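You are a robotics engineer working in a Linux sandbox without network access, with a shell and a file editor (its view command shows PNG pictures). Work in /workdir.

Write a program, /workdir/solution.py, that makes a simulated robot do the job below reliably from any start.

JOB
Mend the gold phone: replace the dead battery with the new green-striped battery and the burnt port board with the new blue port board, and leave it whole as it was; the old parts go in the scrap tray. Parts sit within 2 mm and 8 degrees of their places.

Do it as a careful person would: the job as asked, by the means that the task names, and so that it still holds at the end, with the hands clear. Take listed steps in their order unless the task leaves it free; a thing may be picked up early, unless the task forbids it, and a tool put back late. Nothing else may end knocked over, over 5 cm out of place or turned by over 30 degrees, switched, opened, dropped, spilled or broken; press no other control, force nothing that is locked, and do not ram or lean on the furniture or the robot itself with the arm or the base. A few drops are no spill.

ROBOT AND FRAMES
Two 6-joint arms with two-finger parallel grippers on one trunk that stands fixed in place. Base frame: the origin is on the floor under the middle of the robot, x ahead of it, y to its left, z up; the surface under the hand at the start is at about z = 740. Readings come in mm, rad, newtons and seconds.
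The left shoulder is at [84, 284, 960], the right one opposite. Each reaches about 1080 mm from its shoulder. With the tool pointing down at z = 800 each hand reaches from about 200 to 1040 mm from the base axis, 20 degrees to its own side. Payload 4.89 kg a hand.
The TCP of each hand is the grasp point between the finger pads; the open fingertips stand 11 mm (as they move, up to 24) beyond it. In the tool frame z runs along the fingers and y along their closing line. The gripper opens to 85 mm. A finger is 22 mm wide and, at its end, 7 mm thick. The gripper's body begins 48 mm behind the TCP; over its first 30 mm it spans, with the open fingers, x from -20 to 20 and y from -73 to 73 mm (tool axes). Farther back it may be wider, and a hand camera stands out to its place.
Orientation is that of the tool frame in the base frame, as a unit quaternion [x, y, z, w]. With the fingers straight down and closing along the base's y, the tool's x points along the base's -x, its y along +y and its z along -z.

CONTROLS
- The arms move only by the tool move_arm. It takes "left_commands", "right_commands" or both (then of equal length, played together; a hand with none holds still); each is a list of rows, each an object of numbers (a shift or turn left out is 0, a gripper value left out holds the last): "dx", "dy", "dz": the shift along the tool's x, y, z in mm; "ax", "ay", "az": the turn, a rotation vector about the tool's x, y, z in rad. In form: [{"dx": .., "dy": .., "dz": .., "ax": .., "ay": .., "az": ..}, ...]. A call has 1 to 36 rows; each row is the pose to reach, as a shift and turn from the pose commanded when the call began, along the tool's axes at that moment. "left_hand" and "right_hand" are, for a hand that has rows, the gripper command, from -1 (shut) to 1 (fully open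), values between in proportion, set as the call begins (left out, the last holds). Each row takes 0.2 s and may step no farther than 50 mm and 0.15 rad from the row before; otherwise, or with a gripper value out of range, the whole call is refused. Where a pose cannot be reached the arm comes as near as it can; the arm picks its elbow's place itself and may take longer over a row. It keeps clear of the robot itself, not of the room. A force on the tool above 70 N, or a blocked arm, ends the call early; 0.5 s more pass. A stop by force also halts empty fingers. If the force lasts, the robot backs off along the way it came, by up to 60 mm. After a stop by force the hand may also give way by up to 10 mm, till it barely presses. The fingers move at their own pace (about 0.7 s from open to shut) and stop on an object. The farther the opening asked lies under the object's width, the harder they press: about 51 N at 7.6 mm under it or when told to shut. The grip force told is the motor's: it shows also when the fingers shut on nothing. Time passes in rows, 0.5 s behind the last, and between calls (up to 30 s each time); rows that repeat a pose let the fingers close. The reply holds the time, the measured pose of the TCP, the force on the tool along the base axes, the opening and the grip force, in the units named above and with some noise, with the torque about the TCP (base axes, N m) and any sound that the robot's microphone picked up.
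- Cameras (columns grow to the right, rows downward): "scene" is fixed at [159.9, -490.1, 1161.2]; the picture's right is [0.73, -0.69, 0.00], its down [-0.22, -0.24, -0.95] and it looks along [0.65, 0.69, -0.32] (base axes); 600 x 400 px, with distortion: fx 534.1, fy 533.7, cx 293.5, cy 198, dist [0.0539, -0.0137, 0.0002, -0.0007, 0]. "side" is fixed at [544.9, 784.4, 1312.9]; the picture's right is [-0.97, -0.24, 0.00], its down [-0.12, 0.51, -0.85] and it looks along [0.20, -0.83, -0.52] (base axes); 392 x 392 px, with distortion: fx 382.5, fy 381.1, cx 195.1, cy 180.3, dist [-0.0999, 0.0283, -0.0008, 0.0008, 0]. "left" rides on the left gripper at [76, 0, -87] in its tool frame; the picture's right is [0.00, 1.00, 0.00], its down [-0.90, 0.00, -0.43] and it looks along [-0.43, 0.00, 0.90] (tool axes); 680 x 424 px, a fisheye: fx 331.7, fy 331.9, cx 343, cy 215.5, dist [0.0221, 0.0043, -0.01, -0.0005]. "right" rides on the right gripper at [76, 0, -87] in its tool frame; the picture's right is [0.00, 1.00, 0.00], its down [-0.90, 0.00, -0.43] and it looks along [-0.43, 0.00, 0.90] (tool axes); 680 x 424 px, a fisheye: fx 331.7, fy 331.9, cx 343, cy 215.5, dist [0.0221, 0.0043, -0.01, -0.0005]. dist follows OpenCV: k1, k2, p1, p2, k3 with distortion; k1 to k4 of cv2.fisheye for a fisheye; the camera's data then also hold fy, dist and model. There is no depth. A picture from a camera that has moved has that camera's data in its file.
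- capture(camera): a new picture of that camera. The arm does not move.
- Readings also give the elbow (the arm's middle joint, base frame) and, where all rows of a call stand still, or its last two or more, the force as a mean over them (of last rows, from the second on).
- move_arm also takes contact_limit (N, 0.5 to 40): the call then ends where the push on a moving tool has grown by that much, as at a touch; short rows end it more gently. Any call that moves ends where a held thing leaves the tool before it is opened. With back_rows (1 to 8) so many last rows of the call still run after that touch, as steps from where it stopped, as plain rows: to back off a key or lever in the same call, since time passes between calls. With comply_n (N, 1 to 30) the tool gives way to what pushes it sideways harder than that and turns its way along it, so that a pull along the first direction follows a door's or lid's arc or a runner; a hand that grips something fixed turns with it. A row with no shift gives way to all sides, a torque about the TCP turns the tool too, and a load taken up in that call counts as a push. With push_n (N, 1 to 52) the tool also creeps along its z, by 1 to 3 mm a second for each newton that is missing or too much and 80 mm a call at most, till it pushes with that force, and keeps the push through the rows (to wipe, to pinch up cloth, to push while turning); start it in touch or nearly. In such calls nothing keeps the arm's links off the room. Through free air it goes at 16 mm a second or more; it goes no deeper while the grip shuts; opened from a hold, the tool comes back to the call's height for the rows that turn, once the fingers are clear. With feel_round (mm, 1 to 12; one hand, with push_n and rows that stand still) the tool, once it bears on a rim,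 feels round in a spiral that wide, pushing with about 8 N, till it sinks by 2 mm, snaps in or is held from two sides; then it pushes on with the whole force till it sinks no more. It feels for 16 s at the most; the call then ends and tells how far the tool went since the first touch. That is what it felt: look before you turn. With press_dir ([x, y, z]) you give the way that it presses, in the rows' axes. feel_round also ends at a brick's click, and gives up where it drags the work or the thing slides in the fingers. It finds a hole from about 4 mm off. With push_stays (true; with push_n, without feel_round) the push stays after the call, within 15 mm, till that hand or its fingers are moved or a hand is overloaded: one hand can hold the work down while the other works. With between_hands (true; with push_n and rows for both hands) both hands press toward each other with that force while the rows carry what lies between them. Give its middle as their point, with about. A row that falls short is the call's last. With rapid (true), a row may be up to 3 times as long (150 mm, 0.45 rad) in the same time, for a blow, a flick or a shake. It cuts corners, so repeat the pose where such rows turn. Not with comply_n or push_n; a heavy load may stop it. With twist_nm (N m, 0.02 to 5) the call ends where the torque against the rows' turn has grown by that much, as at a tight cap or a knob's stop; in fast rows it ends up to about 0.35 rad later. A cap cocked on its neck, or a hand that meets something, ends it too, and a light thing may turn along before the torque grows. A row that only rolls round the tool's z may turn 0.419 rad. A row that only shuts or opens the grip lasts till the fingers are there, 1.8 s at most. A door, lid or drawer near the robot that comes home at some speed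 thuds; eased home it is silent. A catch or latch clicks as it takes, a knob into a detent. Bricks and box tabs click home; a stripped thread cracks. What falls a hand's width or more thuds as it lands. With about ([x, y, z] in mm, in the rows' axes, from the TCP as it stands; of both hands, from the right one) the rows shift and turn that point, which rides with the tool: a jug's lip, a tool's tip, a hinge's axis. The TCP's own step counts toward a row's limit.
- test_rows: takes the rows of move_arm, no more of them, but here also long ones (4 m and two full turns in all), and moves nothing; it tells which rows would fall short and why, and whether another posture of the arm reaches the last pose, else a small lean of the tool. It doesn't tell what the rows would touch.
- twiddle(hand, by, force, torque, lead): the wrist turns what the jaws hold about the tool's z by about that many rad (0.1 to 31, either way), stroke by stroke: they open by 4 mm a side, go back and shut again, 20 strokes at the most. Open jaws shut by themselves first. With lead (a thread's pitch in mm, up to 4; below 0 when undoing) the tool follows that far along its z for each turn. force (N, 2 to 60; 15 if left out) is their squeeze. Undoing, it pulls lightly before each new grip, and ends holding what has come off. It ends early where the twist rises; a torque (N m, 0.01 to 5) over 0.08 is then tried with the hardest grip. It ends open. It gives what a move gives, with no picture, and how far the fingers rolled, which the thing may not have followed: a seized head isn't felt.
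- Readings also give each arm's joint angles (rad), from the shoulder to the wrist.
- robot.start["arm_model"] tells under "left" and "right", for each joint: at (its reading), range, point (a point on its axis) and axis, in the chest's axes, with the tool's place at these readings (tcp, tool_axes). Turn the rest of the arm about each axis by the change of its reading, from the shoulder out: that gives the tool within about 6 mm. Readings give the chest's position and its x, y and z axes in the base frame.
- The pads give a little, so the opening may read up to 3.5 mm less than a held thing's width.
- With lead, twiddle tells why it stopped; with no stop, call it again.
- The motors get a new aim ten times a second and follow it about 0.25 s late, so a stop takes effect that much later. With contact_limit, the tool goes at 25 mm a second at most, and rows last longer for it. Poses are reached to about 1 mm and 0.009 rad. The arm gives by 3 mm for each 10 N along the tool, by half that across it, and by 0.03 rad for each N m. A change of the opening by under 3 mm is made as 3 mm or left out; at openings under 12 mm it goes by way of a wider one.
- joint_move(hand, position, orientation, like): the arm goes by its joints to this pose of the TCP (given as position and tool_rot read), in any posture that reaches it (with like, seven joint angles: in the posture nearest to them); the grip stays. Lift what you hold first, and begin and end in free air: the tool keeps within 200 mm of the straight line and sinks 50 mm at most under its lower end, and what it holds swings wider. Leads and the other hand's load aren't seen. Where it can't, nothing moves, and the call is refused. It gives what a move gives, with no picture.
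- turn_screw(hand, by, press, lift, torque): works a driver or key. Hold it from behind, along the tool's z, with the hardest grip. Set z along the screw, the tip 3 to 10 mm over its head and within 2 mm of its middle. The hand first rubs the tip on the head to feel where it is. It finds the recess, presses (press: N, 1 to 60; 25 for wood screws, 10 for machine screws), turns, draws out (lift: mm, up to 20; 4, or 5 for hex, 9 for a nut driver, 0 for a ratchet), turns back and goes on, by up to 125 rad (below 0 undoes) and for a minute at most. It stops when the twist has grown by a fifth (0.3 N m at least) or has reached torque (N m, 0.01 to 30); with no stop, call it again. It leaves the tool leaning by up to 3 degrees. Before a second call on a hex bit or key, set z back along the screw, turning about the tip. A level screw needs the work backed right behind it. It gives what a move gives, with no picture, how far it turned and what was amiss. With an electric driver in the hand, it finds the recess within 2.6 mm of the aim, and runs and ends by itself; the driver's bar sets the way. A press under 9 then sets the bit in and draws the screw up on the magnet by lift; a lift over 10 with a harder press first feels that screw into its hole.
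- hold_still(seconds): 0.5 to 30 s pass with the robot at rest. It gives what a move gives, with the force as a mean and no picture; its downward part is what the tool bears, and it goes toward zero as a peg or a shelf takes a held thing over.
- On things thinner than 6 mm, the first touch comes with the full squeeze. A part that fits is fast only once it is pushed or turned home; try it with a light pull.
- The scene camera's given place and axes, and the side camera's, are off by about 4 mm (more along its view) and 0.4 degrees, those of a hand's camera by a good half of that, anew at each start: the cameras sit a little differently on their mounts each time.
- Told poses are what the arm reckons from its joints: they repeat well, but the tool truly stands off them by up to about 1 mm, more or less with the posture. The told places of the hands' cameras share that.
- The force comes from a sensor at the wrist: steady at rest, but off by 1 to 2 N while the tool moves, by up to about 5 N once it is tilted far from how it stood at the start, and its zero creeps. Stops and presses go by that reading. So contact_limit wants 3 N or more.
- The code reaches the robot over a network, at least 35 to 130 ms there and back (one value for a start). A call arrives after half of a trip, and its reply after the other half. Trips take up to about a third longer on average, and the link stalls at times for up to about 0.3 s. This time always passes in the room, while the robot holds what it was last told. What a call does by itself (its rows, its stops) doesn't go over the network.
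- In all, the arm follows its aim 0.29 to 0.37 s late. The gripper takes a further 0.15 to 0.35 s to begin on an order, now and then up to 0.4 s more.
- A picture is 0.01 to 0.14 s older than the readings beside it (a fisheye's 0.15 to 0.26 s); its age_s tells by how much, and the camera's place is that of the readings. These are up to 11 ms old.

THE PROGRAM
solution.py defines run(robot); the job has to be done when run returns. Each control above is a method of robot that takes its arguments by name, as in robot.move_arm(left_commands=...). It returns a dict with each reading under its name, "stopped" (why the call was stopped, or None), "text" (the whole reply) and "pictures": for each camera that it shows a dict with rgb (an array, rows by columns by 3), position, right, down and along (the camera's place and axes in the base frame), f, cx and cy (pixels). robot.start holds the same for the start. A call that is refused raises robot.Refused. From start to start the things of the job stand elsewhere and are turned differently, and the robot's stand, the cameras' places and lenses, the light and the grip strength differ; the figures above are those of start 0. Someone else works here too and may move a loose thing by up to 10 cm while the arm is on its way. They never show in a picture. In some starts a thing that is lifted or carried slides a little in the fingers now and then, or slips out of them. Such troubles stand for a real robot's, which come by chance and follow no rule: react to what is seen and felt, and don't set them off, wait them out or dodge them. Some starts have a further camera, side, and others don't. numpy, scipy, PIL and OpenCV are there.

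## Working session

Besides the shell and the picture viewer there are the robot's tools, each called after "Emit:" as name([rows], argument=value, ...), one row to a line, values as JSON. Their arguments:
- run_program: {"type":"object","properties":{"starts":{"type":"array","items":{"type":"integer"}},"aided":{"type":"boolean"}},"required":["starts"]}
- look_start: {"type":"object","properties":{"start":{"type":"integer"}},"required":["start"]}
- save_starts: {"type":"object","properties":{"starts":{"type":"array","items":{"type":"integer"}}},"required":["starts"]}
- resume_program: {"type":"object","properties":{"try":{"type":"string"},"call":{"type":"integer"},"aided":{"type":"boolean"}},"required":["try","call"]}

Start 0 reads:
time: 0.0
left_position: [675.7, 390.3, 1069.6]
left_tool_rot: [0.0, 1.0, -0.002, 0.0]
left_wrist_force: [0.0, 0.0, 0.0]
left_torque: [0.0, 0.0, 0.0]
left_gripper_width: 85.2
left_gripper_force: 0.0
left_joint angles: [-0.173, 0.272, 0.0, 1.447, 1.717, 1.567, -0.173]
left_elbow: [174.0, 433.1, 1369.0]
right_position: [630.9, -212.1, 1042.9]
right_tool_rot: [0.0, 1.0, 0.0, 0.0]
right_wrist_force: [0.0, 0.0, 0.0]
right_torque: [0.0, 0.0, 0.0]
right_gripper_width: 85.2
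right_gripper_force: 0.1
right_joint angles: [0.127, 0.262, 0.0, 1.527, 1.791, 1.571, 0.127]
right_elbow: [168.0, -398.9, 1370.0]
chest position: [-0.0, 0.0, 959.9]
chest axes: [[1.0, -0.0002, 0.0], [0.0002, 1.0, 0.0], [0.0, 0.0, 1.0]]
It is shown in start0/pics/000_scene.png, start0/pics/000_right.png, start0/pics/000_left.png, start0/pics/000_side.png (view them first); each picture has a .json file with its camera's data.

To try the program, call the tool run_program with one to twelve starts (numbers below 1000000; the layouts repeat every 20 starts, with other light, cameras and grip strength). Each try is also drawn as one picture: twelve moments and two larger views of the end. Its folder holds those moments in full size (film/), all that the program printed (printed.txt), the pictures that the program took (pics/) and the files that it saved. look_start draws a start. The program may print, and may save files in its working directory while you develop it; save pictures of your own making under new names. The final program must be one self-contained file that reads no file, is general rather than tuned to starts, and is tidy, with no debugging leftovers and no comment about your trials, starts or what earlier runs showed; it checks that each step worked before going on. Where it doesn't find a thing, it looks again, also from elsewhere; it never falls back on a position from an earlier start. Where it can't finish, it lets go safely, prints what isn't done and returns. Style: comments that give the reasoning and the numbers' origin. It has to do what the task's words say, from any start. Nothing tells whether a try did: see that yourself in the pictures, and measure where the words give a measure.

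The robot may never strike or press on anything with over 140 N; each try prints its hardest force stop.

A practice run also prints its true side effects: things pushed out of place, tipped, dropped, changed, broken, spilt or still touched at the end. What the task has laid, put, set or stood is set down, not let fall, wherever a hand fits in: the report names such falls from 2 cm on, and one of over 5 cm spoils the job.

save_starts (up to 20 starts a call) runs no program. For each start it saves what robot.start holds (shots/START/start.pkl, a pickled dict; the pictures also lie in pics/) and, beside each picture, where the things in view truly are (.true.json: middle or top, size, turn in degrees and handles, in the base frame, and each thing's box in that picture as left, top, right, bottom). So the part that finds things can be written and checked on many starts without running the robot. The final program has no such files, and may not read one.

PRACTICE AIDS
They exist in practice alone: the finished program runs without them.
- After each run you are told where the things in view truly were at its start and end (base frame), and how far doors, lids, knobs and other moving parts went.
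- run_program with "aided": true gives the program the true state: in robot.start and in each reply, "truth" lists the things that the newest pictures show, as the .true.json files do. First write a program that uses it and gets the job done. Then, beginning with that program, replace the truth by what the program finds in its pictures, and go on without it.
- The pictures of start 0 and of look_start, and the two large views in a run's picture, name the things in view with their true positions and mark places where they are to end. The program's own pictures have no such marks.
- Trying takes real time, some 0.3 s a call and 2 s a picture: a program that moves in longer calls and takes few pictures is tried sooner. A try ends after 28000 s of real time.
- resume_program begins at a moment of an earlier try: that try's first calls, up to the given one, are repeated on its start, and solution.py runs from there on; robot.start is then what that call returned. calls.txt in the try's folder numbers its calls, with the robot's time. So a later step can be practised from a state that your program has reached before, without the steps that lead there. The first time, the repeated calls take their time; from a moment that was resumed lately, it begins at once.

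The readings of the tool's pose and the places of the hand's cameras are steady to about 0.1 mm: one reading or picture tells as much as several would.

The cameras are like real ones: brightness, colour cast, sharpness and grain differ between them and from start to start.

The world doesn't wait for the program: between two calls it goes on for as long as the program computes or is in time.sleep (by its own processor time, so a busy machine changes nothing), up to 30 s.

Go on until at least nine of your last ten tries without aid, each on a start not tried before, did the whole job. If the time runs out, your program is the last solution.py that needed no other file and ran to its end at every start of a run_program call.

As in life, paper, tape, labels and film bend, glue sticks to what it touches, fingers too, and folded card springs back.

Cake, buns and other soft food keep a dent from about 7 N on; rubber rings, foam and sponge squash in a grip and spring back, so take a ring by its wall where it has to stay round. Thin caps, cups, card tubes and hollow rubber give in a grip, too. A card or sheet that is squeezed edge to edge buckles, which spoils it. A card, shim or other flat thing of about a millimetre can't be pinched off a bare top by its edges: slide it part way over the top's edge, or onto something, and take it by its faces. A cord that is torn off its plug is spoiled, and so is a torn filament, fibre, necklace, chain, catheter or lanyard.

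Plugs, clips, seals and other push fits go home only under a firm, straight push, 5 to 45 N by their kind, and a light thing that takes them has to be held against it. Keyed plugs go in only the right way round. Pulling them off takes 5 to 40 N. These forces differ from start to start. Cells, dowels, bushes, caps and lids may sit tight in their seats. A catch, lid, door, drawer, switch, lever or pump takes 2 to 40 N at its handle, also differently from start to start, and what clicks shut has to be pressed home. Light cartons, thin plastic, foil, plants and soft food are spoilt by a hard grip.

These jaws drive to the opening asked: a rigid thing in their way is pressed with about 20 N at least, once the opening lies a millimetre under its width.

```bash
cd /workdir; ls -laR . | head -60; for f in start0/pics/*.json; do echo $f; cat $f; echo; done; nproc; free -g; python3 -c "import cv2, numpy, scipy; print(cv2.__version__, numpy.__version__, scipy.__version__)"
```

```text
.:
total 16
drwxr-xr-x  4 agent agent 4096 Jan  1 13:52 .
drwxr-xr-x 22 root  root  4096 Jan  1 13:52 ..
drwxr-xr-x  2 agent agent 4096 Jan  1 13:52 pics
drwxr-xr-x  3 agent agent 4096 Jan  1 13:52 start0

./pics:
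total 8
drwxr-xr-x 2 agent agent 4096 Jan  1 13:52 .
drwxr-xr-x 4 agent agent 4096 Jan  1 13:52 ..

./start0:
total 12
drwxr-xr-x 3 agent agent 4096 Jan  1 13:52 .
drwxr-xr-x 4 agent agent 4096 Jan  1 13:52 ..
drwxr-xr-x 2 agent agent 4096 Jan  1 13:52 pics

./start0/pics:
total 1508
drwxr-xr-x 2 agent agent   4096 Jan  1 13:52 .
drwxr-xr-x 3 agent agent   4096 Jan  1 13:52 ..
-rw-r--r-- 1 agent agent    269 Jan  1  1970 000_left.json
-rw-r--r-- 1 agent agent 439180 Jan  1  1970 000_left.png
-rw-r--r-- 1 agent agent    268 Jan  1  1970 000_right.json
-rw-r--r-- 1 agent agent 427886 Jan  1  1970 000_right.png
-rw-r--r-- 1 agent agent    275 Jan  1  1970 000_scene.json
-rw-r--r-- 1 agent agent 415115 Jan  1  1970 000_scene.png
-rw-r--r-- 1 agent agent    274 Jan  1  1970 000_side.json
-rw-r--r-- 1 agent agent 225537 Jan  1  1970 000_side.png
start0/pics/000_left.json
{"position": [601.0, 391.2, 1156.7], "right": [0.0005, 1.0, -0.0037], "down": [0.9026, 0.0011, 0.4306], "along": [0.4306, -0.0036, -0.9026], "f": 331.7, "cx": 343.0, "cy": 215.5, "fy": 331.9, "dist": [0.0221, 0.0043, -0.01, -0.0005], "model": "fisheye", "age_s": 0.224}
start0/pics/000_right.json
{"position": [555.5, -212.2, 1130.0], "right": [-0.0001, 1.0, 0.0003], "down": [0.9023, -0.0001, 0.431], "along": [0.431, 0.0003, -0.9023], "f": 331.7, "cx": 343.0, "cy": 215.5, "fy": 331.9, "dist": [0.0221, 0.0043, -0.01, -0.0005], "model": "fisheye", "age_s": 0.201}
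start0/pics/000_scene.json
{"position": [159.9, -490.1, 1161.2], "right": [0.7252, -0.6886, 0.0], "down": [-0.2233, -0.2352, -0.9459], "along": [0.6514, 0.686, -0.3243], "f": 534.1, "cx": 293.5, "cy": 198.0, "fy": 533.7, "dist": [0.0539, -0.0137, 0.0002, -0.0007, 0], "model": "radial", "age_s": 0.106}
start0/pics/000_side.json
{"position": [544.9, 784.4, 1312.9], "right": [-0.9719, -0.2353, 0.0], "down": [-0.1228, 0.5073, -0.853], "along": [0.2007, -0.829, -0.5219], "f": 382.5, "cx": 195.1, "cy": 180.3, "fy": 381.1, "dist": [-0.0999, 0.0283, -0.0008, 0.0008, 0], "model": "radial", "age_s": 0.119}
2
               total        used        free      shared  buff/cache   available
Mem:               3           0           3           0           0           3
Swap:              0           0           0
4.12.0 2.3.5 1.16.1
```

View /workdir/start0/pics/000_scene.png

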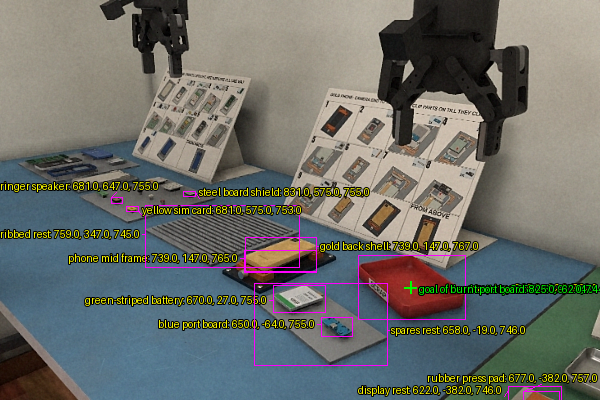

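View /workdir/start0/pics/000_right.png

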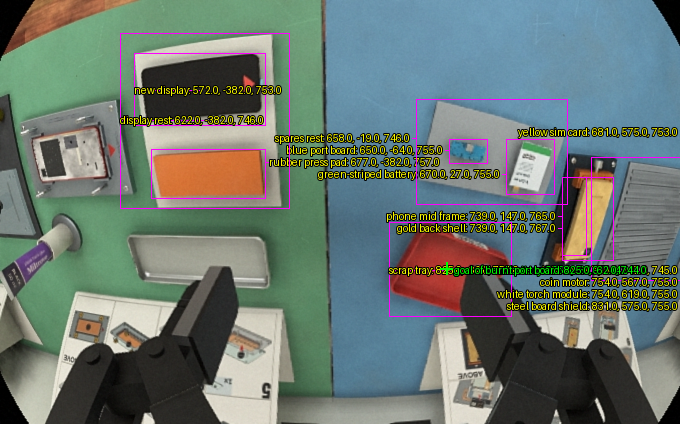

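View /workdir/start0/pics/000_left.png

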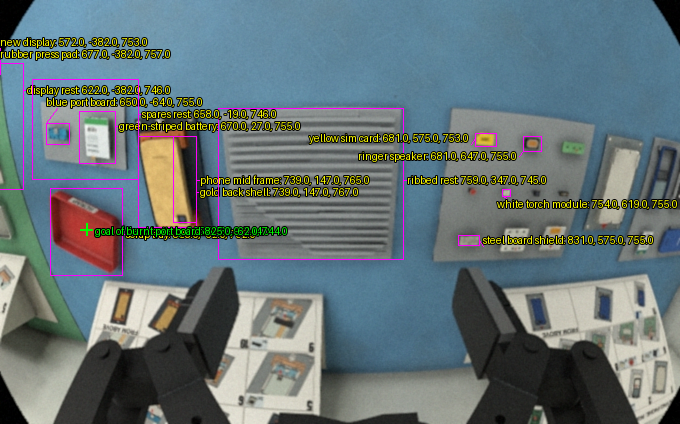

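View /workdir/start0/pics/000_side.png

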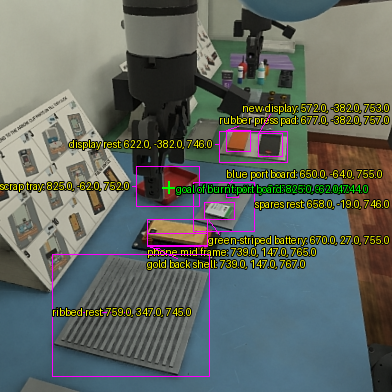

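Emit:
save_starts(starts=[0,1,2,3,4,5,6,7,8,9,10,11,12,13,14,15,16,17,18,19])

```text
shots/0: start.pkl, pics/000_scene.true.json, pics/000_right.true.json, pics/000_left.true.json, pics/000_side.true.json
shots/1: start.pkl, pics/000_scene.true.json, pics/000_right.true.json, pics/000_left.true.json, pics/000_side.true.json
shots/2: start.pkl, pics/000_scene.true.json, pics/000_right.true.json, pics/000_left.true.json, pics/000_side.true.json
shots/3: start.pkl, pics/000_scene.true.json, pics/000_right.true.json, pics/000_left.true.json, pics/000_side.true.json
shots/4: start.pkl, pics/000_scene.true.json, pics/000_right.true.json, pics/000_left.true.json, pics/000_side.true.json
shots/5: start.pkl, pics/000_scene.true.json, pics/000_right.true.json, pics/000_left.true.json, pics/000_side.true.json
shots/6: start.pkl, pics/000_scene.true.json, pics/000_right.true.json, pics/000_left.true.json, pics/000_side.true.json
shots/7: start.pkl, pics/000_scene.true.json, pics/000_right.true.json, pics/000_left.true.json, pics/000_side.true.json
shots/8: start.pkl, pics/000_scene.true.json, pics/000_right.true.json, pics/000_left.true.json, pics/000_side.true.json
shots/9: start.pkl, pics/000_scene.true.json, pics/000_right.true.json, pics/000_left.true.json, pics/000_side.true.json
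shots/10: start.pkl, pics/000_scene.true.json, pics/000_right.true.json, pics/000_left.true.json, pics/000_side.true.json
shots/11: start.pkl, pics/000_scene.true.json, pics/000_right.true.json, pics/000_left.true.json, pics/000_side.true.json
shots/12: start.pkl, pics/000_scene.true.json, pics/000_right.true.json, pics/000_left.true.json, pics/000_side.true.json
shots/13: start.pkl, pics/000_scene.true.json, pics/000_right.true.json, pics/000_left.true.json, pics/000_side.true.json
shots/14: start.pkl, pics/000_scene.true.json, pics/000_right.true.json, pics/000_left.true.json, pics/000_side.true.json
shots/15: start.pkl, pics/000_scene.true.json, pics/000_right.true.json, pics/000_left.true.json, pics/000_side.true.json
shots/16: start.pkl, pics/000_scene.true.json, pics/000_right.true.json, pics/000_left.true.json, pics/000_side.true.json
shots/17: start.pkl, pics/000_scene.true.json, pics/000_right.true.json, pics/000_left.true.json, pics/000_side.true.json
shots/18: start.pkl, pics/000_scene.true.json, pics/000_right.true.json, pics/000_left.true.json, pics/000_side.true.json
shots/19: start.pkl, pics/000_scene.true.json, pics/000_right.true.json, pics/000_left.true.json, pics/000_side.true.json
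```

```bash
cd /workdir; ls -R shots/0; for c in scene right left side; do echo $c; cat shots/0/pics/000_$c.true.json; echo; done; python3 -c "
import pickle
d=pickle.load(open('shots/0/start.pkl','rb'))
for k,v in d.items():
    if k=='pictures':
        for c,p in v.items(): print(c,{a:(b if a!='rgb' else b.shape) for a,b in p.items()})
    else: print(k,':',v)
"
```

```text
shots/0:
pics
start.pkl

shots/0/pics:
000_left.json
000_left.png
000_left.true.json
000_right.json
000_right.png
000_right.true.json
000_scene.json
000_scene.png
000_scene.true.json
000_side.json
000_side.png
000_side.true.json
scene
{"time_s": 0.0, "things": [{"name": "green-striped battery", "centre": [670.0, 27.0, 755.0], "size": [48.0, 68.0, 5.0], "yaw": -100.0, "tilt": 0, "foot_top_z": [753.0, 758.0], "box": [273, 285, 325, 312]}, {"name": "blue port board", "centre": [650.0, -64.0, 755.0], "size": [46.0, 19.0, 5.0], "yaw": -100.0, "tilt": 0, "foot_top_z": [753.0, 758.0], "box": [321, 317, 352, 336]}, {"name": "phone mid frame", "centre": [739.0, 147.0, 765.0], "size": [58.0, 126.0, 10.0], "yaw": -90.0, "tilt": 0, "foot_top_z": [760.0, 770.0], "box": [244, 250, 316, 272]}, {"name": "gold back shell", "centre": [739.0, 147.0, 767.0], "size": [58.0, 126.0, 8.0], "yaw": -90.0, "tilt": 0, "foot_top_z": [763.0, 772.0], "box": [245, 237, 316, 271]}, {"name": "scrap", "top": [825.0, -62.0, 744.0], "size": [144.0, 104.0], "yaw": -112.0}, {"name": "rubber press pad", "centre": [677.0, -382.0, 757.0], "size": [144.0, 56.0, 8.0], "yaw": -90.0, "tilt": 0, "foot_top_z": [753.0, 761.0], "box": [523, 391, 559, 404]}, {"name": "ribbed rest", "centre": [759.0, 347.0, 745.0], "size": [230.0, 220.0, 10.0], "yaw": -90.0, "tilt": 0, "foot_top_z": [740.0, 750.0], "box": [145, 205, 299, 267]}, {"name": "new display",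 "centre": [572.0, -382.0, 753.0], "size": [68.0, 153.0, 3.0], "yaw": 180.0, "tilt": 180, "foot_top_z": [752.0, 755.0]}, {"name": "display rest", "centre": [622.0, -382.0, 746.0], "size": [180.0, 210.0, 13.0], "yaw": -90.0, "tilt": 0, "foot_top_z": [740.0, 753.0], "box": [508, 386, 561, 404]}, {"name": "spares rest", "centre": [658.0, -19.0, 746.0], "size": [190.0, 100.0, 13.0], "yaw": -100.0, "tilt": 0, "foot_top_z": [740.0, 753.0], "box": [254, 283, 387, 365]}, {"name": "yellow sim card", "centre": [681.0, 575.0, 753.0], "size": [25.0, 15.0, 1.0], "yaw": -90.0, "tilt": 0, "foot_top_z": [753.0, 754.0], "box": [126, 206, 138, 211]}, {"name": "coin motor", "centre": [754.0, 567.0, 755.0], "size": [10.0, 10.0, 4.0], "yaw": -90.0, "tilt": 0, "foot_top_z": [753.0, 757.0]}, {"name": "scrap tray", "centre": [825.0, -62.0, 752.0], "size": [150.0, 110.0, 25.0], "yaw": -112.0, "tilt": 0, "foot_top_z": [740.0, 765.0], "box": [358, 255, 465, 319]}, {"name": "white torch module", "centre": [754.0, 619.0, 755.0], "size": [10.0, 8.0, 5.0], "yaw": -90.0, "tilt": 0, "foot_top_z": [753.0, 758.0]}, {"name": "steel board shield", "centre": [831.0, 575.0, 755.0], "size": [30.0, 16.0, 3.0], "yaw": -90.0, "tilt": 0, "foot_top_z": [753.0, 756.0], "box": [183, 191, 195, 196]}, {"name": "ringer speaker", "centre": [681.0, 647.0, 755.0], "size": [22.0, 15.0, 4.0], "yaw": -90.0, "tilt": 0, "foot_top_z": [753.0, 757.0], "box": [111, 197, 122, 203]}]}
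right
{"time_s": 0.0, "things": [{"name": "green-striped battery", "centre": [670.0, 27.0, 755.0], "size": [48.0, 68.0, 5.0], "yaw": -100.0, "tilt": 0, "foot_top_z": [753.0, 758.0], "box": [506, 139, 554, 194]}, {"name": "blue port board", "centre": [650.0, -64.0, 755.0], "size": [46.0, 19.0, 5.0], "yaw": -100.0, "tilt": 0, "foot_top_z": [753.0, 758.0], "box": [449, 139, 487, 163]}, {"name": "phone mid frame", "centre": [739.0, 147.0, 765.0], "size": [58.0, 126.0, 10.0], "yaw": -90.0, "tilt": 0, "foot_top_z": [760.0, 770.0], "box": [562, 177, 586, 255]}, {"name": "gold back shell", "centre": [739.0, 147.0, 767.0], "size": [58.0, 126.0, 8.0], "yaw": -90.0, "tilt": 0, "foot_top_z": [763.0, 772.0], "box": [562, 177, 613, 260]}, {"name": "scrap", "top": [825.0, -62.0, 744.0], "size": [144.0, 104.0], "yaw": -112.0}, {"name": "rubber press pad", "centre": [677.0, -382.0, 757.0], "size": [144.0, 56.0, 8.0], "yaw": -90.0, "tilt": 0, "foot_top_z": [753.0, 761.0], "box": [151, 149, 265, 198]}, {"name": "ribbed rest", "centre": [759.0, 347.0, 745.0], "size": [230.0, 220.0, 10.0], "yaw": -90.0, "tilt": 0, "foot_top_z": [740.0, 750.0], "box": [591, 157, 696, 280]}, {"name": "new display", "centre": [572.0, -382.0, 753.0], "size": [68.0, 153.0, 3.0], "yaw": 180.0, "tilt": 180, "foot_top_z": [752.0, 755.0], "box": [134, 53, 265, 125]}, {"name": "display rest", "centre": [622.0, -382.0, 746.0], "size": [180.0, 210.0, 13.0], "yaw": -90.0, "tilt": 0, "foot_top_z": [740.0, 753.0], "box": [120, 33, 289, 208]}, {"name": "spares rest", "centre": [658.0, -19.0, 746.0], "size": [190.0, 100.0, 13.0], "yaw": -100.0, "tilt": 0, "foot_top_z": [740.0, 753.0], "box": [416, 99, 567, 204]}, {"name": "yellow sim card", "centre": [681.0, 575.0, 753.0], "size": [25.0, 15.0, 1.0], "yaw": -90.0, "tilt": 0,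 "foot_top_z": [753.0, 754.0], "box": [713, 187, 719, 195]}, {"name": "coin motor", "centre": [754.0, 567.0, 755.0], "size": [10.0, 10.0, 4.0], "yaw": -90.0, "tilt": 0, "foot_top_z": [753.0, 757.0], "box": [704, 220, 707, 225]}, {"name": "scrap tray", "centre": [825.0, -62.0, 752.0], "size": [150.0, 110.0, 25.0], "yaw": -112.0, "tilt": 0, "foot_top_z": [740.0, 765.0], "box": [389, 222, 511, 316]}, {"name": "white torch module", "centre": [754.0, 619.0, 755.0], "size": [10.0, 8.0, 5.0], "yaw": -90.0, "tilt": 0, "foot_top_z": [753.0, 758.0], "box": [712, 220, 716, 224]}, {"name": "steel board shield", "centre": [831.0, 575.0, 755.0], "size": [30.0, 16.0, 3.0], "yaw": -90.0, "tilt": 0, "foot_top_z": [753.0, 756.0], "box": [691, 249, 699, 257]}, {"name": "ringer speaker", "centre": [681.0, 647.0, 755.0], "size": [22.0, 15.0, 4.0], "yaw": -90.0, "tilt": 0, "foot_top_z": [753.0, 757.0]}]}
left
{"time_s": 0.0, "things": [{"name": "green-striped battery", "centre": [670.0, 27.0, 755.0], "size": [48.0, 68.0, 5.0], "yaw": -100.0, "tilt": 0, "foot_top_z": [753.0, 758.0], "box": [79, 111, 115, 163]}, {"name": "blue port board", "centre": [650.0, -64.0, 755.0], "size": [46.0, 19.0, 5.0], "yaw": -100.0, "tilt": 0, "foot_top_z": [753.0, 758.0], "box": [46, 123, 69, 144]}, {"name": "phone mid frame", "centre": [739.0, 147.0, 765.0], "size": [58.0, 126.0, 10.0], "yaw": -90.0, "tilt": 0, "foot_top_z": [760.0, 770.0], "box": [173, 136, 196, 222]}, {"name": "gold back shell", "centre": [739.0, 147.0, 767.0], "size": [58.0, 126.0, 8.0], "yaw": -90.0, "tilt": 0, "foot_top_z": [763.0, 772.0], "box": [138, 136, 196, 227]}, {"name": "scrap", "top": [825.0, -62.0, 744.0], "size": [144.0, 104.0], "yaw": -112.0}, {"name": "rubber press pad", "centre": [677.0, -382.0, 757.0], "size": [144.0, 56.0, 8.0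], "yaw": -90.0, "tilt": 0, "foot_top_z": [753.0, 761.0], "box": [-37, 146, -3, 181]}, {"name": "ribbed rest", "centre": [759.0, 347.0, 745.0], "size": [230.0, 220.0, 10.0], "yaw": -90.0, "tilt": 0, "foot_top_z": [740.0, 750.0], "box": [218, 108, 403, 259]}, {"name": "new display", "centre": [572.0, -382.0, 753.0], "size": [68.0, 153.0, 3.0], "yaw": 180.0, "tilt": 180, "foot_top_z": [752.0, 755.0], "box": [-32, 89, -8, 134]}, {"name": "display rest", "centre": [622.0, -382.0, 746.0], "size": [180.0, 210.0, 13.0], "yaw": -90.0, "tilt": 0, "foot_top_z": [740.0, 753.0], "box": [-38, 63, 23, 189]}, {"name": "spares rest", "centre": [658.0, -19.0, 746.0], "size": [190.0, 100.0, 13.0], "yaw": -100.0, "tilt": 0, "foot_top_z": [740.0, 753.0], "box": [32, 79, 138, 179]}, {"name": "yellow sim card", "centre": [681.0, 575.0, 753.0], "size": [25.0, 15.0, 1.0], "yaw": -90.0, "tilt": 0, "foot_top_z": [753.0, 754.0], "box": [475, 133, 496, 146]}, {"name": "coin motor", "centre": [754.0, 567.0, 755.0], "size": [10.0, 10.0, 4.0], "yaw": -90.0, "tilt": 0, "foot_top_z": [753.0, 757.0]}, {"name": "scrap tray", "centre": [825.0, -62.0, 752.0], "size": [150.0, 110.0, 25.0], "yaw": -112.0, "tilt": 0, "foot_top_z": [740.0, 765.0], "box": [50, 188, 122, 275]}, {"name": "white torch module", "centre": [754.0, 619.0, 755.0], "size": [10.0, 8.0, 5.0], "yaw": -90.0, "tilt": 0, "foot_top_z": [753.0, 758.0], "box": [502, 189, 510, 196]}, {"name": "steel board shield", "centre": [831.0, 575.0, 755.0], "size": [30.0, 16.0, 3.0], "yaw": -90.0, "tilt": 0, "foot_top_z": [753.0, 756.0], "box": [458, 235, 479, 245]}, {"name": "ringer speaker", "centre": [681.0, 647.0, 755.0], "size": [22.0, 15.0, 4.0], "yaw": -90.0, "tilt": 0, "foot_top_z": [753.0, 757.0], "box": [523, 136, 541, 151]}]}
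side
{"time_s": 0.0, "things": [{"name": "green-striped battery", "centre": [670.0, 27.0, 755.0], "size": [48.0, 68.0, 5.0], "yaw": -100.0, "tilt": 0, "foot_top_z": [753.0, 758.0], "box": [204, 202, 234, 219]}, {"name": "blue port board", "centre": [650.0, -64.0, 755.0], "size": [46.0, 19.0, 5.0], "yaw": -100.0, "tilt": 0, "foot_top_z": [753.0, 758.0], "box": [226, 187, 238, 197]}, {"name": "phone mid frame", "centre": [739.0, 147.0, 765.0], "size": [58.0, 126.0, 10.0], "yaw": -90.0, "tilt": 0, "foot_top_z": [760.0, 770.0], "box": [147, 233, 207, 246]}, {"name": "gold back shell", "centre": [739.0, 147.0, 767.0], "size": [58.0, 126.0, 8.0], "yaw": -90.0, "tilt": 0, "foot_top_z": [763.0, 772.0], "box": [147, 219, 207, 245]}, {"name": "scrap", "top": [825.0, -62.0, 744.0], "size": [144.0, 104.0], "yaw": -112.0}, {"name": "rubber press pad", "centre": [677.0, -382.0, 757.0], "size": [144.0, 56.0, 8.0], "yaw": -90.0, "tilt": 0, "foot_top_z": [753.0, 761.0], "box": [226, 130, 250, 151]}, {"name": "ribbed rest", "centre": [759.0, 347.0, 745.0], "size": [230.0, 220.0, 10.0], "yaw": -90.0, "tilt": 0, "foot_top_z": [740.0, 750.0], "box": [52, 254, 209, 376]}, {"name": "new display", "centre": [572.0, -382.0, 753.0], "size": [68.0, 153.0, 3.0], "yaw": 180.0, "tilt": 180, "foot_top_z": [752.0, 755.0], "box": [258, 133, 282, 156]}, {"name": "display rest", "centre": [622.0, -382.0, 746.0], "size": [180.0, 210.0, 13.0], "yaw": -90.0, "tilt": 0, "foot_top_z": [740.0, 753.0], "box": [219, 131, 287, 162]}, {"name": "spares rest", "centre": [658.0, -19.0, 746.0], "size": [190.0, 100.0, 13.0], "yaw": -100.0, "tilt": 0, "foot_top_z": [740.0, 753.0], "box": [193, 182, 254, 231]}, {"name": "yellow sim card", "centre": [681.0, 575.0, 753.0], "size": [25.0, 15.0, 1.0], "yaw": -90.0, "tilt": 0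, "foot_top_z": [753.0, 754.0]}, {"name": "coin motor", "centre": [754.0, 567.0, 755.0], "size": [10.0, 10.0, 4.0], "yaw": -90.0, "tilt": 0, "foot_top_z": [753.0, 757.0]}, {"name": "scrap tray", "centre": [825.0, -62.0, 752.0], "size": [150.0, 110.0, 25.0], "yaw": -112.0, "tilt": 0, "foot_top_z": [740.0, 765.0], "box": [136, 166, 199, 206]}, {"name": "white torch module", "centre": [754.0, 619.0, 755.0], "size": [10.0, 8.0, 5.0], "yaw": -90.0, "tilt": 0, "foot_top_z": [753.0, 758.0]}, {"name": "steel board shield", "centre": [831.0, 575.0, 755.0], "size": [30.0, 16.0, 3.0], "yaw": -90.0, "tilt": 0, "foot_top_z": [753.0, 756.0]}, {"name": "ringer speaker", "centre": [681.0, 647.0, 755.0], "size": [22.0, 15.0, 4.0], "yaw": -90.0, "tilt": 0, "foot_top_z": [753.0, 757.0]}]}
stopped : None
text : time: 0.0
left_position: [675.7, 390.3, 1069.6]
left_tool_rot: [0.0, 1.0, -0.002, 0.0]
left_wrist_force: [0.0, 0.0, 0.0]
left_torque: [0.0, 0.0, 0.0]
left_gripper_width: 85.2
left_gripper_force: 0.0
left_joint angles: [-0.173, 0.272, 0.0, 1.447, 1.717, 1.567, -0.173]
left_elbow: [174.0, 433.1, 1369.0]
right_position: [630.9, -212.1, 1042.9]
right_tool_rot: [0.0, 1.0, 0.0, 0.0]
right_wrist_force: [0.0, 0.0, 0.0]
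right_torque: [0.0, 0.0, 0.0]
right_gripper_width: 85.2
right_gripper_force: 0.1
right_joint angles: [0.127, 0.262, 0.0, 1.527, 1.791, 1.571, 0.127]
right_elbow: [168.0, -398.9, 1370.0]
chest position: [-0.0, 0.0, 959.9]
chest axes: [[1.0, -0.0002, 0.0], [0.0002, 1.0, 0.0], [0.0, 0.0, 1.0]]
time : 0.0
left_position : [675.7, 390.3, 1069.6]
left_tool_rot : [0.0, 1.0, -0.002, 0.0]
left_wrist_force : [0.0, 0.0, 0.0]
left_torque : [0.0, 0.0, 0.0]
left_gripper_width : 85.2
left_gripper_force : 0.0
left_joint angles : [-0.173, 0.272, 0.0, 1.447, 1.717, 1.567, -0.173]
left_elbow : [174.0, 433.1, 1369.0]
right_position : [630.9, -212.1, 1042.9]
right_tool_rot : [0.0, 1.0, 0.0, 0.0]
right_wrist_force : [0.0, 0.0, 0.0]
right_torque : [0.0, 0.0, 0.0]
right_gripper_width : 85.2
right_gripper_force : 0.1
right_joint angles : [0.127, 0.262, 0.0, 1.527, 1.791, 1.571, 0.127]
right_elbow : [168.0, -398.9, 1370.0]
chest position : [-0.0, 0.0, 959.9]
chest axes : [[1.0, -0.0002, 0.0], [0.0002, 1.0, 0.0], [0.0, 0.0, 1.0]]
scene {'position': array([ 159.9, -490.1, 1161.2]), 'right': array([ 0.7252, -0.6886,  0.    ]), 'down': array([-0.2233, -0.2352, -0.9459]), 'along': array([ 0.6514,  0.686 , -0.3243]), 'f': 534.1, 'cx': 293.5, 'cy': 198.0, 'fy': 533.7, 'dist': array([ 0.0539, -0.0137,  0.0002, -0.0007,  0.    ]), 'model': 'radial', 'age_s': 0.106, 'rgb': (400, 600, 3)}
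right {'position': array([ 555.5, -212.2, 1130. ]), 'right': array([-1.e-04,  1.e+00,  3.e-04]), 'down': array([ 9.023e-01, -1.000e-04,  4.310e-01]), 'along': array([ 4.310e-01,  3.000e-04, -9.023e-01]), 'f': 331.7, 'cx': 343.0, 'cy': 215.5, 'fy': 331.9, 'dist': array([ 0.0221,  0.0043, -0.01  , -0.0005]), 'model': 'fisheye', 'age_s': 0.201, 'rgb': (424, 680, 3)}
left {'position': array([ 601. ,  391.2, 1156.7]), 'right': array([ 5.0e-04,  1.0e+00, -3.7e-03]), 'down': array([0.9026, 0.0011, 0.4306]), 'along': array([ 0.4306, -0.0036, -0.9026]), 'f': 331.7, 'cx': 343.0, 'cy': 215.5, 'fy': 331.9, 'dist': array([ 0.0221,  0.0043, -0.01  , -0.0005]), 'model': 'fisheye', 'age_s': 0.224, 'rgb': (424, 680, 3)}
side {'position': array([ 544.9,  784.4, 1312.9]), 'right': array([-0.9719, -0.2353,  0.    ]), 'down': array([-0.1228,  0.5073, -0.853 ]), 'along': array([ 0.2007, -0.829 , -0.5219]), 'f': 382.5, 'cx': 195.1, 'cy': 180.3, 'fy': 381.1, 'dist': array([-0.0999,  0.0283, -0.0008,  0.0008,  0.    ]), 'model': 'radial', 'age_s': 0.119, 'rgb': (392, 392, 3)}
arm_model : {'left': {'at': [-0.17279, 0.27157, 0.0, 1.44688, 1.71705, 1.56713, -0.17349], 'range': [[-2.96706, 2.96706], [-1.65806, 1.95477], [0.0, 0.0], [0.03491, 2.86234], [-1.15192, 4.76475], [-2.96706, 2.96706], [-3.05433, 3.05433]], 'point': [[60.0, 420.0, 0.0], [83.7, 284.1, 0.0], [83.7, 284.1, 0.0], [173.5, 432.7, 409.4], [555.5, 499.4, 351.7], [577.3, 374.3, 351.7], [675.8, 391.1, 251.6]], 'axis': [[0.0, 0.0, -1.0], [-0.172, 0.9851, 0.0], [0.0, 0.0, 0.0], [-0.172, 0.9851, 0.0], [0.172, -0.9851, 0.0], [0.9851, 0.172, -0.0014], [0.0007, 0.0039, 1.0]], 'slides': [False, False, False, False, False, False, False], 'tcp': [675.7, 390.6, 109.6], 'tool_axes': [[-1.0, 0.0007, 0.0007], [0.0007, 1.0, -0.0039], [-0.0007, -0.0039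, -1.0]]}, 'right': {'at': [0.12689, 0.2625, 0.0, 1.52786, 1.79036, 1.57062, 0.12706], 'range': [[-2.96706, 2.96706], [-1.65806, 1.95477], [0.0, 0.0], [0.03491, 2.86234], [-1.15192, 4.76475], [-2.96706, 2.96706], [-3.05433, 3.05433]], 'point': [[60.0, -420.0, 0.0], [42.5, -283.1, 0.0], [42.5, -283.1, 0.0], [168.5, -399.1, 410.4], [548.0, -350.7, 325.1], [531.9, -224.7, 325.1], [631.1, -212.0, 225.1]], 'axis': [[0.0, 0.0, 1.0], [-0.1266, 0.992, 0.0], [0.0, 0.0, 0.0], [-0.1266, 0.992, 0.0], [0.1266, -0.992, 0.0], [-0.992, -0.1266, 0.0], [-0.0001, 0.0002, -1.0]], 'slides': [False, False, False, False, False, False, False], 'tcp': [631.1, -212.0, 83.0], 'tool_axes': [[-1.0, 0.0001, 0.0001], [0.0001, 1.0, 0.0002], [-0.0001, 0.0002, -1.0]]}}
```

```bash
cd /workdir; mkdir -p tmp; cat > summ.py <<'E'
import pickle, json, glob, numpy as np, cv2
for s in range(20):
    d=pickle.load(open(f'shots/{s}/start.pkl','rb'))
    T={}
    for f in glob.glob(f'shots/{s}/pics/*.true.json'):
        for t in json.load(open(f))['things']: T[t['name']]=t
    print(s, 'L',d['left_position'],'R',d['right_position'], list(d['pictures']))
    for n in ['gold back shell','green-striped battery','blue port board','spares rest','ribbed rest','scrap tray']:
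        t=T.get(n)
        print('    ',n, t and (t['centre'],t['yaw'],t['size'],t['foot_top_z']))
    print('    others',[n for n in T if n not in ['gold back shell','green-striped battery','blue port board','spares rest','ribbed rest','scrap tray']])
ims=[cv2.imread(f'shots/{s}/pics/000_scene.png') for s in range(20)]
print([i.shape for i in ims])
for k in range(0,20,9):
    sub=[cv2.resize(i,(600,400)) for i in ims[k:k+9]]
    while len(sub)<9: sub.append(np.zeros((400,600,3),np.uint8))
    cv2.imwrite(f'tmp/scenes{k}.png',np.vstack([np.hstack(sub[i:i+3]) for i in (0,3,6)]))
E
python3 summ.py
```

```text
0 L [675.7, 390.3, 1069.6] R [630.9, -212.1, 1042.9] ['scene', 'right', 'left', 'side']
     gold back shell ([739.0, 147.0, 767.0], -90.0, [58.0, 126.0, 8.0], [763.0, 772.0])
     green-striped battery ([670.0, 27.0, 755.0], -100.0, [48.0, 68.0, 5.0], [753.0, 758.0])
     blue port board ([650.0, -64.0, 755.0], -100.0, [46.0, 19.0, 5.0], [753.0, 758.0])
     spares rest ([658.0, -19.0, 746.0], -100.0, [190.0, 100.0, 13.0], [740.0, 753.0])
     ribbed rest ([759.0, 347.0, 745.0], -90.0, [230.0, 220.0, 10.0], [740.0, 750.0])
     scrap tray ([825.0, -62.0, 752.0], -112.0, [150.0, 110.0, 25.0], [740.0, 765.0])
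    others ['phone mid frame', 'scrap', 'rubber press pad', 'new display', 'display rest', 'yellow sim card', 'coin motor', 'white torch module', 'steel board shield', 'ringer speaker']
1 L [630.2, 496.3, 990.6] R [550.1, -107.9, 1006.2] ['scene', 'right', 'left', 'side']
     gold back shell ([739.0, 147.0, 767.0], -90.0, [58.0, 126.0, 8.0], [763.0, 772.0])
     green-striped battery ([585.0, 94.0, 755.0], -112.0, [48.0, 68.0, 5.0], [753.0, 758.0])
     blue port board ([546.0, 10.0, 755.0], -112.0, [46.0, 19.0, 5.0], [753.0, 758.0])
     spares rest ([563.0, 51.0, 746.0], -112.0, [190.0, 100.0, 13.0], [740.0, 753.0])
     ribbed rest ([759.0, 347.0, 745.0], -90.0, [230.0, 220.0, 10.0], [740.0, 750.0])
     scrap tray None
    others ['phone mid frame', 'scrap', 'yellow sim card', 'coin motor', 'ringer speaker', 'white torch module', 'module rest', 'square camera', 'steel board shield', 'green menu pad', 'white number pad']
2 L [552.6, 266.9, 1063.7] R [616.5, -109.1, 986.2] ['scene', 'right', 'left', 'side']
     gold back shell ([739.0, 147.0, 767.0], -90.0, [58.0, 126.0, 8.0], [763.0, 772.0])
     green-striped battery ([637.0, -14.0, 755.0], -106.0, [48.0, 68.0, 5.0], [753.0, 758.0])
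     blue port board ([607.0, -102.0, 755.0], -106.0, [46.0, 19.0, 5.0], [753.0, 758.0])
     spares rest ([619.0, -59.0, 746.0], -106.0, [190.0, 100.0, 13.0], [740.0, 753.0])
     ribbed rest ([759.0, 347.0, 745.0], -90.0, [230.0, 220.0, 10.0], [740.0, 750.0])
     scrap tray ([819.0, -62.0, 752.0], -101.0, [150.0, 110.0, 25.0], [740.0, 765.0])
    others ['phone mid frame', 'scrap', 'new display', 'rubber press pad', 'display rest', 'drip tray']
3 L [554.2, 270.4, 986.3] R [527.9, -187.3, 1065.8] ['scene', 'right', 'left', 'side']
     gold back shell ([739.0, 147.0, 767.0], -90.0, [58.0, 126.0, 8.0], [763.0, 772.0])
     green-striped battery ([604.0, -14.0, 755.0], -71.0, [48.0, 68.0, 5.0], [753.0, 758.0])
     blue port board ([632.0, -103.0, 755.0], -71.0, [46.0, 19.0, 5.0], [753.0, 758.0])
     spares rest ([617.0, -61.0, 746.0], -71.0, [190.0, 100.0, 13.0], [740.0, 753.0])
     ribbed rest ([759.0, 347.0, 745.0], -90.0, [230.0, 220.0, 10.0], [740.0, 750.0])
     scrap tray None
    others ['phone mid frame', 'scrap', 'new display', 'display rest', 'rubber press pad', 'yellow sim card', 'coin motor']
4 L [510.8, 321.6, 991.2] R [550.6, -103.3, 1040.2] ['scene', 'right', 'left', 'side']
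     gold back shell ([739.0, 147.0, 767.0], -90.0, [58.0, 126.0, 8.0], [763.0, 772.0])
     green-striped battery ([636.0, 24.0, 755.0], -68.0, [48.0, 68.0, 5.0], [753.0, 758.0])
     blue port board ([667.0, -64.0, 755.0], -68.0, [46.0, 19.0, 5.0], [753.0, 758.0])
     spares rest ([650.0, -22.0, 746.0], -68.0, [190.0, 100.0, 13.0], [740.0, 753.0])
     ribbed rest ([759.0, 347.0, 745.0], -90.0, [230.0, 220.0, 10.0], [740.0, 750.0])
     scrap tray ([815.0, 6.0, 752.0], -86.0, [150.0, 110.0, 25.0], [740.0, 765.0])
    others ['phone mid frame', 'scrap', 'yellow sim card', 'new display', 'display rest', 'rubber press pad', 'ringer speaker']
5 L [568.5, 507.2, 983.7] R [554.3, -83.7, 1004.1] ['scene', 'right', 'left', 'side']
     gold back shell ([739.0, 247.0, 767.0], -90.0, [58.0, 126.0, 8.0], [763.0, 772.0])
     green-striped battery ([648.0, 76.0, 755.0], -94.0, [48.0, 68.0, 5.0], [753.0, 758.0])
     blue port board ([637.0, -17.0, 755.0], -94.0, [46.0, 19.0, 5.0], [753.0, 758.0])
     spares rest ([640.0, 28.0, 746.0], -94.0, [190.0, 100.0, 13.0], [740.0, 753.0])
     ribbed rest ([759.0, 447.0, 745.0], -90.0, [230.0, 220.0, 10.0], [740.0, 750.0])
     scrap tray ([782.0, 19.0, 752.0], -92.0, [150.0, 110.0, 25.0], [740.0, 765.0])
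    others ['phone mid frame', 'scrap', 'yellow sim card', 'new display', 'display rest', 'coin motor', 'rubber press pad', 'ringer speaker', 'white torch module', 'steel board shield']
6 L [502.5, 248.2, 1052.5] R [536.1, -162.9, 990.6] ['scene', 'right', 'left', 'side']
     gold back shell ([739.0, 147.0, 767.0], -90.0, [58.0, 126.0, 8.0], [763.0, 772.0])
     green-striped battery ([680.0, -18.0, 755.0], -92.0, [48.0, 68.0, 5.0], [753.0, 758.0])
     blue port board ([673.0, -111.0, 755.0], -92.0, [46.0, 19.0, 5.0], [753.0, 758.0])
     spares rest ([674.0, -66.0, 746.0], -92.0, [190.0, 100.0, 13.0], [740.0, 753.0])
     ribbed rest ([759.0, 347.0, 745.0], -90.0, [230.0, 220.0, 10.0], [740.0, 750.0])
     scrap tray ([867.0, -56.0, 752.0], -92.0, [150.0, 110.0, 25.0], [740.0, 765.0])
    others ['phone mid frame', 'scrap', 'new display', 'display rest', 'rubber press pad']
7 L [649.2, 412.7, 1081.8] R [692.3, -177.5, 996.0] ['scene', 'right', 'left', 'side']
     gold back shell ([739.0, 147.0, 767.0], -90.0, [58.0, 126.0, 8.0], [763.0, 772.0])
     green-striped battery ([664.0, 11.0, 755.0], -112.0, [48.0, 68.0, 5.0], [753.0, 758.0])
     blue port board ([625.0, -74.0, 755.0], -112.0, [46.0, 19.0, 5.0], [753.0, 758.0])
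     spares rest ([642.0, -32.0, 746.0], -112.0, [190.0, 100.0, 13.0], [740.0, 753.0])
     ribbed rest ([759.0, 347.0, 745.0], -90.0, [230.0, 220.0, 10.0], [740.0, 750.0])
     scrap tray ([822.0, -73.0, 752.0], -105.0, [150.0, 110.0, 25.0], [740.0, 765.0])
    others ['phone mid frame', 'scrap', 'rubber press pad', 'display rest', 'new display', 'yellow sim card', 'drip tray', 'coin motor', 'ringer speaker', 'steel board shield']
8 L [613.7, 452.8, 1086.4] R [552.5, -94.7, 1048.9] ['scene', 'right', 'left', 'side']
     gold back shell ([739.0, 147.0, 767.0], -90.0, [58.0, 126.0, 8.0], [763.0, 772.0])
     green-striped battery ([583.0, 49.0, 755.0], -99.0, [48.0, 68.0, 5.0], [753.0, 758.0])
     blue port board ([565.0, -42.0, 755.0], -99.0, [46.0, 19.0, 5.0], [753.0, 758.0])
     spares rest ([572.0, 2.0, 746.0], -99.0, [190.0, 100.0, 13.0], [740.0, 753.0])
     ribbed rest ([759.0, 347.0, 745.0], -90.0, [230.0, 220.0, 10.0], [740.0, 750.0])
     scrap tray ([769.0, -37.0, 752.0], -107.0, [150.0, 110.0, 25.0], [740.0, 765.0])
    others ['phone mid frame', 'scrap', 'yellow sim card', 'ringer speaker', 'white torch module', 'new display', 'steel board shield', 'square camera', 'module rest', 'display rest']
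9 L [546.3, 310.0, 1061.8] R [551.5, -99.1, 1039.1] ['scene', 'right', 'left', 'side']
     gold back shell ([739.0, 147.0, 767.0], -90.0, [58.0, 126.0, 8.0], [763.0, 772.0])
     green-striped battery ([671.0, -25.0, 755.0], -97.0, [48.0, 68.0, 5.0], [753.0, 758.0])
     blue port board ([655.0, -117.0, 755.0], -97.0, [46.0, 19.0, 5.0], [753.0, 758.0])
     spares rest ([661.0, -72.0, 746.0], -97.0, [190.0, 100.0, 13.0], [740.0, 753.0])
     ribbed rest ([759.0, 347.0, 745.0], -90.0, [230.0, 220.0, 10.0], [740.0, 750.0])
     scrap tray ([798.0, -30.0, 752.0], -88.0, [150.0, 110.0, 25.0], [740.0, 765.0])
    others ['phone mid frame', 'scrap', 'new display', 'display rest', 'rubber press pad', 'yellow sim card']
10 L [603.0, 442.7, 988.8] R [544.1, -136.3, 1001.1] ['scene', 'right', 'left', 'side']
     gold back shell ([739.0, 147.0, 767.0], -90.0, [58.0, 126.0, 8.0], [763.0, 772.0])
     green-striped battery ([694.0, 24.0, 755.0], -81.0, [48.0, 68.0, 5.0], [753.0, 758.0])
     blue port board ([704.0, -69.0, 755.0], -81.0, [46.0, 19.0, 5.0], [753.0, 758.0])
     spares rest ([698.0, -24.0, 746.0], -81.0, [190.0, 100.0, 13.0], [740.0, 753.0])
     ribbed rest ([759.0, 347.0, 745.0], -90.0, [230.0, 220.0, 10.0], [740.0, 750.0])
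     scrap tray None
    others ['phone mid frame', 'scrap', 'yellow sim card', 'coin motor', 'ringer speaker', 'white torch module', 'new display', 'steel board shield', 'module rest', 'square camera', 'display rest']
11 L [446.8, 435.0, 1012.6] R [560.2, -16.1, 997.5] ['scene', 'right', 'left', 'side']
     gold back shell ([739.0, 247.0, 767.0], -90.0, [58.0, 126.0, 8.0], [763.0, 772.0])
     green-striped battery ([647.0, 87.0, 755.0], -84.0, [48.0, 68.0, 5.0], [753.0, 758.0])
     blue port board ([653.0, -6.0, 755.0], -84.0, [46.0, 19.0, 5.0], [753.0, 758.0])
     spares rest ([648.0, 38.0, 746.0], -84.0, [190.0, 100.0, 13.0], [740.0, 753.0])
     ribbed rest ([759.0, 447.0, 745.0], -90.0, [230.0, 220.0, 10.0], [740.0, 750.0])
     scrap tray ([789.0, 109.0, 752.0], -88.0, [150.0, 110.0, 25.0], [740.0, 765.0])
    others ['phone mid frame', 'scrap', 'new display', 'display rest', 'rubber press pad', 'yellow sim card']
12 L [682.6, 412.6, 1011.8] R [528.8, -185.1, 1062.1] ['scene', 'right', 'left', 'side']
     gold back shell ([739.0, 147.0, 767.0], -90.0, [58.0, 126.0, 8.0], [763.0, 772.0])
     green-striped battery ([617.0, 13.0, 755.0], -125.0, [48.0, 68.0, 5.0], [753.0, 758.0])
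     blue port board ([561.0, -61.0, 755.0], -125.0, [46.0, 19.0, 5.0], [753.0, 758.0])
     spares rest ([587.0, -24.0, 746.0], -125.0, [190.0, 100.0, 13.0], [740.0, 753.0])
     ribbed rest ([759.0, 347.0, 745.0], -90.0, [230.0, 220.0, 10.0], [740.0, 750.0])
     scrap tray None
    others ['phone mid frame', 'scrap', 'yellow sim card', 'coin motor', 'white torch module', 'steel board shield', 'ringer speaker', 'module rest', 'new display', 'square camera', 'white number pad']
13 L [608.0, 373.8, 1036.7] R [551.1, -102.4, 1068.8] ['scene', 'right', 'left', 'side']
     gold back shell ([739.0, 147.0, 767.0], -90.0, [58.0, 126.0, 8.0], [763.0, 772.0])
     green-striped battery ([656.0, 29.0, 755.0], -83.0, [48.0, 68.0, 5.0], [753.0, 758.0])
     blue port board ([664.0, -64.0, 755.0], -83.0, [46.0, 19.0, 5.0], [753.0, 758.0])
     spares rest ([658.0, -19.0, 746.0], -83.0, [190.0, 100.0, 13.0], [740.0, 753.0])
     ribbed rest ([759.0, 347.0, 745.0], -90.0, [230.0, 220.0, 10.0], [740.0, 750.0])
     scrap tray ([799.0, -51.0, 752.0], -93.0, [150.0, 110.0, 25.0], [740.0, 765.0])
    others ['phone mid frame', 'scrap', 'yellow sim card', 'coin motor', 'ringer speaker', 'white torch module', 'steel board shield', 'new display', 'module rest', 'display rest']
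14 L [626.7, 324.5, 1016.4] R [548.7, -113.6, 1081.8] ['scene', 'right', 'left', 'side']
     gold back shell ([739.0, 147.0, 767.0], -90.0, [58.0, 126.0, 8.0], [763.0, 772.0])
     green-striped battery ([611.0, 28.0, 755.0], -65.0, [48.0, 68.0, 5.0], [753.0, 758.0])
     blue port board ([646.0, -59.0, 755.0], -65.0, [46.0, 19.0, 5.0], [753.0, 758.0])
     spares rest ([627.0, -18.0, 746.0], -65.0, [190.0, 100.0, 13.0], [740.0, 753.0])
     ribbed rest ([759.0, 347.0, 745.0], -90.0, [230.0, 220.0, 10.0], [740.0, 750.0])
     scrap tray None
    others ['phone mid frame', 'scrap', 'yellow sim card', 'coin motor', 'white torch module', 'steel board shield', 'ringer speaker', 'new display', 'leaflet', 'display rest', 'rubber press pad']
15 L [635.4, 437.3, 1014.0] R [610.4, -129.9, 1048.4] ['scene', 'right', 'left', 'side']
     gold back shell ([739.0, 147.0, 767.0], -90.0, [58.0, 126.0, 8.0], [763.0, 772.0])
     green-striped battery ([590.0, 11.0, 755.0], -58.0, [48.0, 68.0, 5.0], [753.0, 758.0])
     blue port board ([635.0, -70.0, 755.0], -58.0, [46.0, 19.0, 5.0], [753.0, 758.0])
     spares rest ([612.0, -32.0, 746.0], -58.0, [190.0, 100.0, 13.0], [740.0, 753.0])
     ribbed rest ([759.0, 347.0, 745.0], -90.0, [230.0, 220.0, 10.0], [740.0, 750.0])
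     scrap tray ([796.0, -13.0, 752.0], -102.0, [150.0, 110.0, 25.0], [740.0, 765.0])
    others ['phone mid frame', 'scrap', 'yellow sim card', 'coin motor', 'ringer speaker', 'white torch module', 'steel board shield', 'module rest', 'square camera', 'green menu pad']
16 L [574.4, 320.0, 1012.5] R [549.3, -111.1, 1048.9] ['scene', 'right', 'left', 'side']
     gold back shell ([739.0, 147.0, 767.0], -90.0, [58.0, 126.0, 8.0], [763.0, 772.0])
     green-striped battery ([584.0, 0.0, 755.0], -72.0, [48.0, 68.0, 5.0], [753.0, 758.0])
     blue port board ([609.0, -89.0, 755.0], -72.0, [46.0, 19.0, 5.0], [753.0, 758.0])
     spares rest ([595.0, -46.0, 746.0], -72.0, [190.0, 100.0, 13.0], [740.0, 753.0])
     ribbed rest ([759.0, 347.0, 745.0], -90.0, [230.0, 220.0, 10.0], [740.0, 750.0])
     scrap tray ([811.0, -56.0, 752.0], -100.0, [150.0, 110.0, 25.0], [740.0, 765.0])
    others ['phone mid frame', 'scrap', 'yellow sim card', 'new display', 'display rest', 'rubber press pad', 'ringer speaker', 'white torch module', 'steel board shield']
17 L [515.9, 316.1, 1028.0] R [536.5, -162.5, 1042.5] ['scene', 'right', 'left', 'side']
     gold back shell ([739.0, 147.0, 767.0], -90.0, [58.0, 126.0, 8.0], [763.0, 772.0])
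     green-striped battery ([617.0, 19.0, 755.0], -91.0, [48.0, 68.0, 5.0], [753.0, 758.0])
     blue port board ([612.0, -74.0, 755.0], -91.0, [46.0, 19.0, 5.0], [753.0, 758.0])
     spares rest ([613.0, -29.0, 746.0], -91.0, [190.0, 100.0, 13.0], [740.0, 753.0])
     ribbed rest ([759.0, 347.0, 745.0], -90.0, [230.0, 220.0, 10.0], [740.0, 750.0])
     scrap tray ([768.0, -75.0, 752.0], -83.0, [150.0, 110.0, 25.0], [740.0, 765.0])
    others ['phone mid frame', 'scrap', 'new display', 'display rest', 'rubber press pad', 'yellow sim card', 'coin motor']
18 L [631.6, 437.6, 1000.4] R [600.3, -123.8, 1040.8] ['scene', 'right', 'left', 'side']
     gold back shell ([739.0, 147.0, 767.0], -90.0, [58.0, 126.0, 8.0], [763.0, 772.0])
     green-striped battery ([598.0, 77.0, 755.0], -87.0, [48.0, 68.0, 5.0], [753.0, 758.0])
     blue port board ([598.0, -17.0, 755.0], -87.0, [46.0, 19.0, 5.0], [753.0, 758.0])
     spares rest ([596.0, 28.0, 746.0], -87.0, [190.0, 100.0, 13.0], [740.0, 753.0])
     ribbed rest ([759.0, 347.0, 745.0], -90.0, [230.0, 220.0, 10.0], [740.0, 750.0])
     scrap tray ([815.0, -84.0, 752.0], -56.0, [150.0, 110.0, 25.0], [740.0, 765.0])
    others ['phone mid frame', 'scrap', 'yellow sim card', 'coin motor', 'ringer speaker', 'white torch module', 'steel board shield', 'module rest', 'square camera', 'green menu pad']
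19 L [639.8, 436.5, 1036.5] R [567.9, -196.6, 1028.5] ['scene', 'right', 'left', 'side']
     gold back shell ([739.0, 147.0, 767.0], -90.0, [58.0, 126.0, 8.0], [763.0, 772.0])
     green-striped battery ([614.0, -3.0, 755.0], -123.0, [48.0, 68.0, 5.0], [753.0, 758.0])
     blue port board ([560.0, -80.0, 755.0], -123.0, [46.0, 19.0, 5.0], [753.0, 758.0])
     spares rest ([584.0, -42.0, 746.0], -123.0, [190.0, 100.0, 13.0], [740.0, 753.0])
     ribbed rest ([759.0, 347.0, 745.0], -90.0, [230.0, 220.0, 10.0], [740.0, 750.0])
     scrap tray ([781.0, -82.0, 752.0], -84.0, [150.0, 110.0, 25.0], [740.0, 765.0])
    others ['phone mid frame', 'scrap', 'yellow sim card', 'coin motor', 'new display', 'display rest', 'rubber press pad', 'ringer speaker', 'white torch module', 'steel board shield']
[(400, 600, 3), (400, 600, 3), (400, 600, 3), (400, 600, 3), (400, 600, 3), (400, 600, 3), (400, 600, 3), (400, 600, 3), (400, 600, 3), (400, 600, 3), (400, 600, 3), (400, 600, 3), (400, 600, 3), (400, 600, 3), (400, 600, 3), (400, 600, 3), (400, 600, 3), (400, 600, 3), (400, 600, 3), (400, 600, 3)]
```

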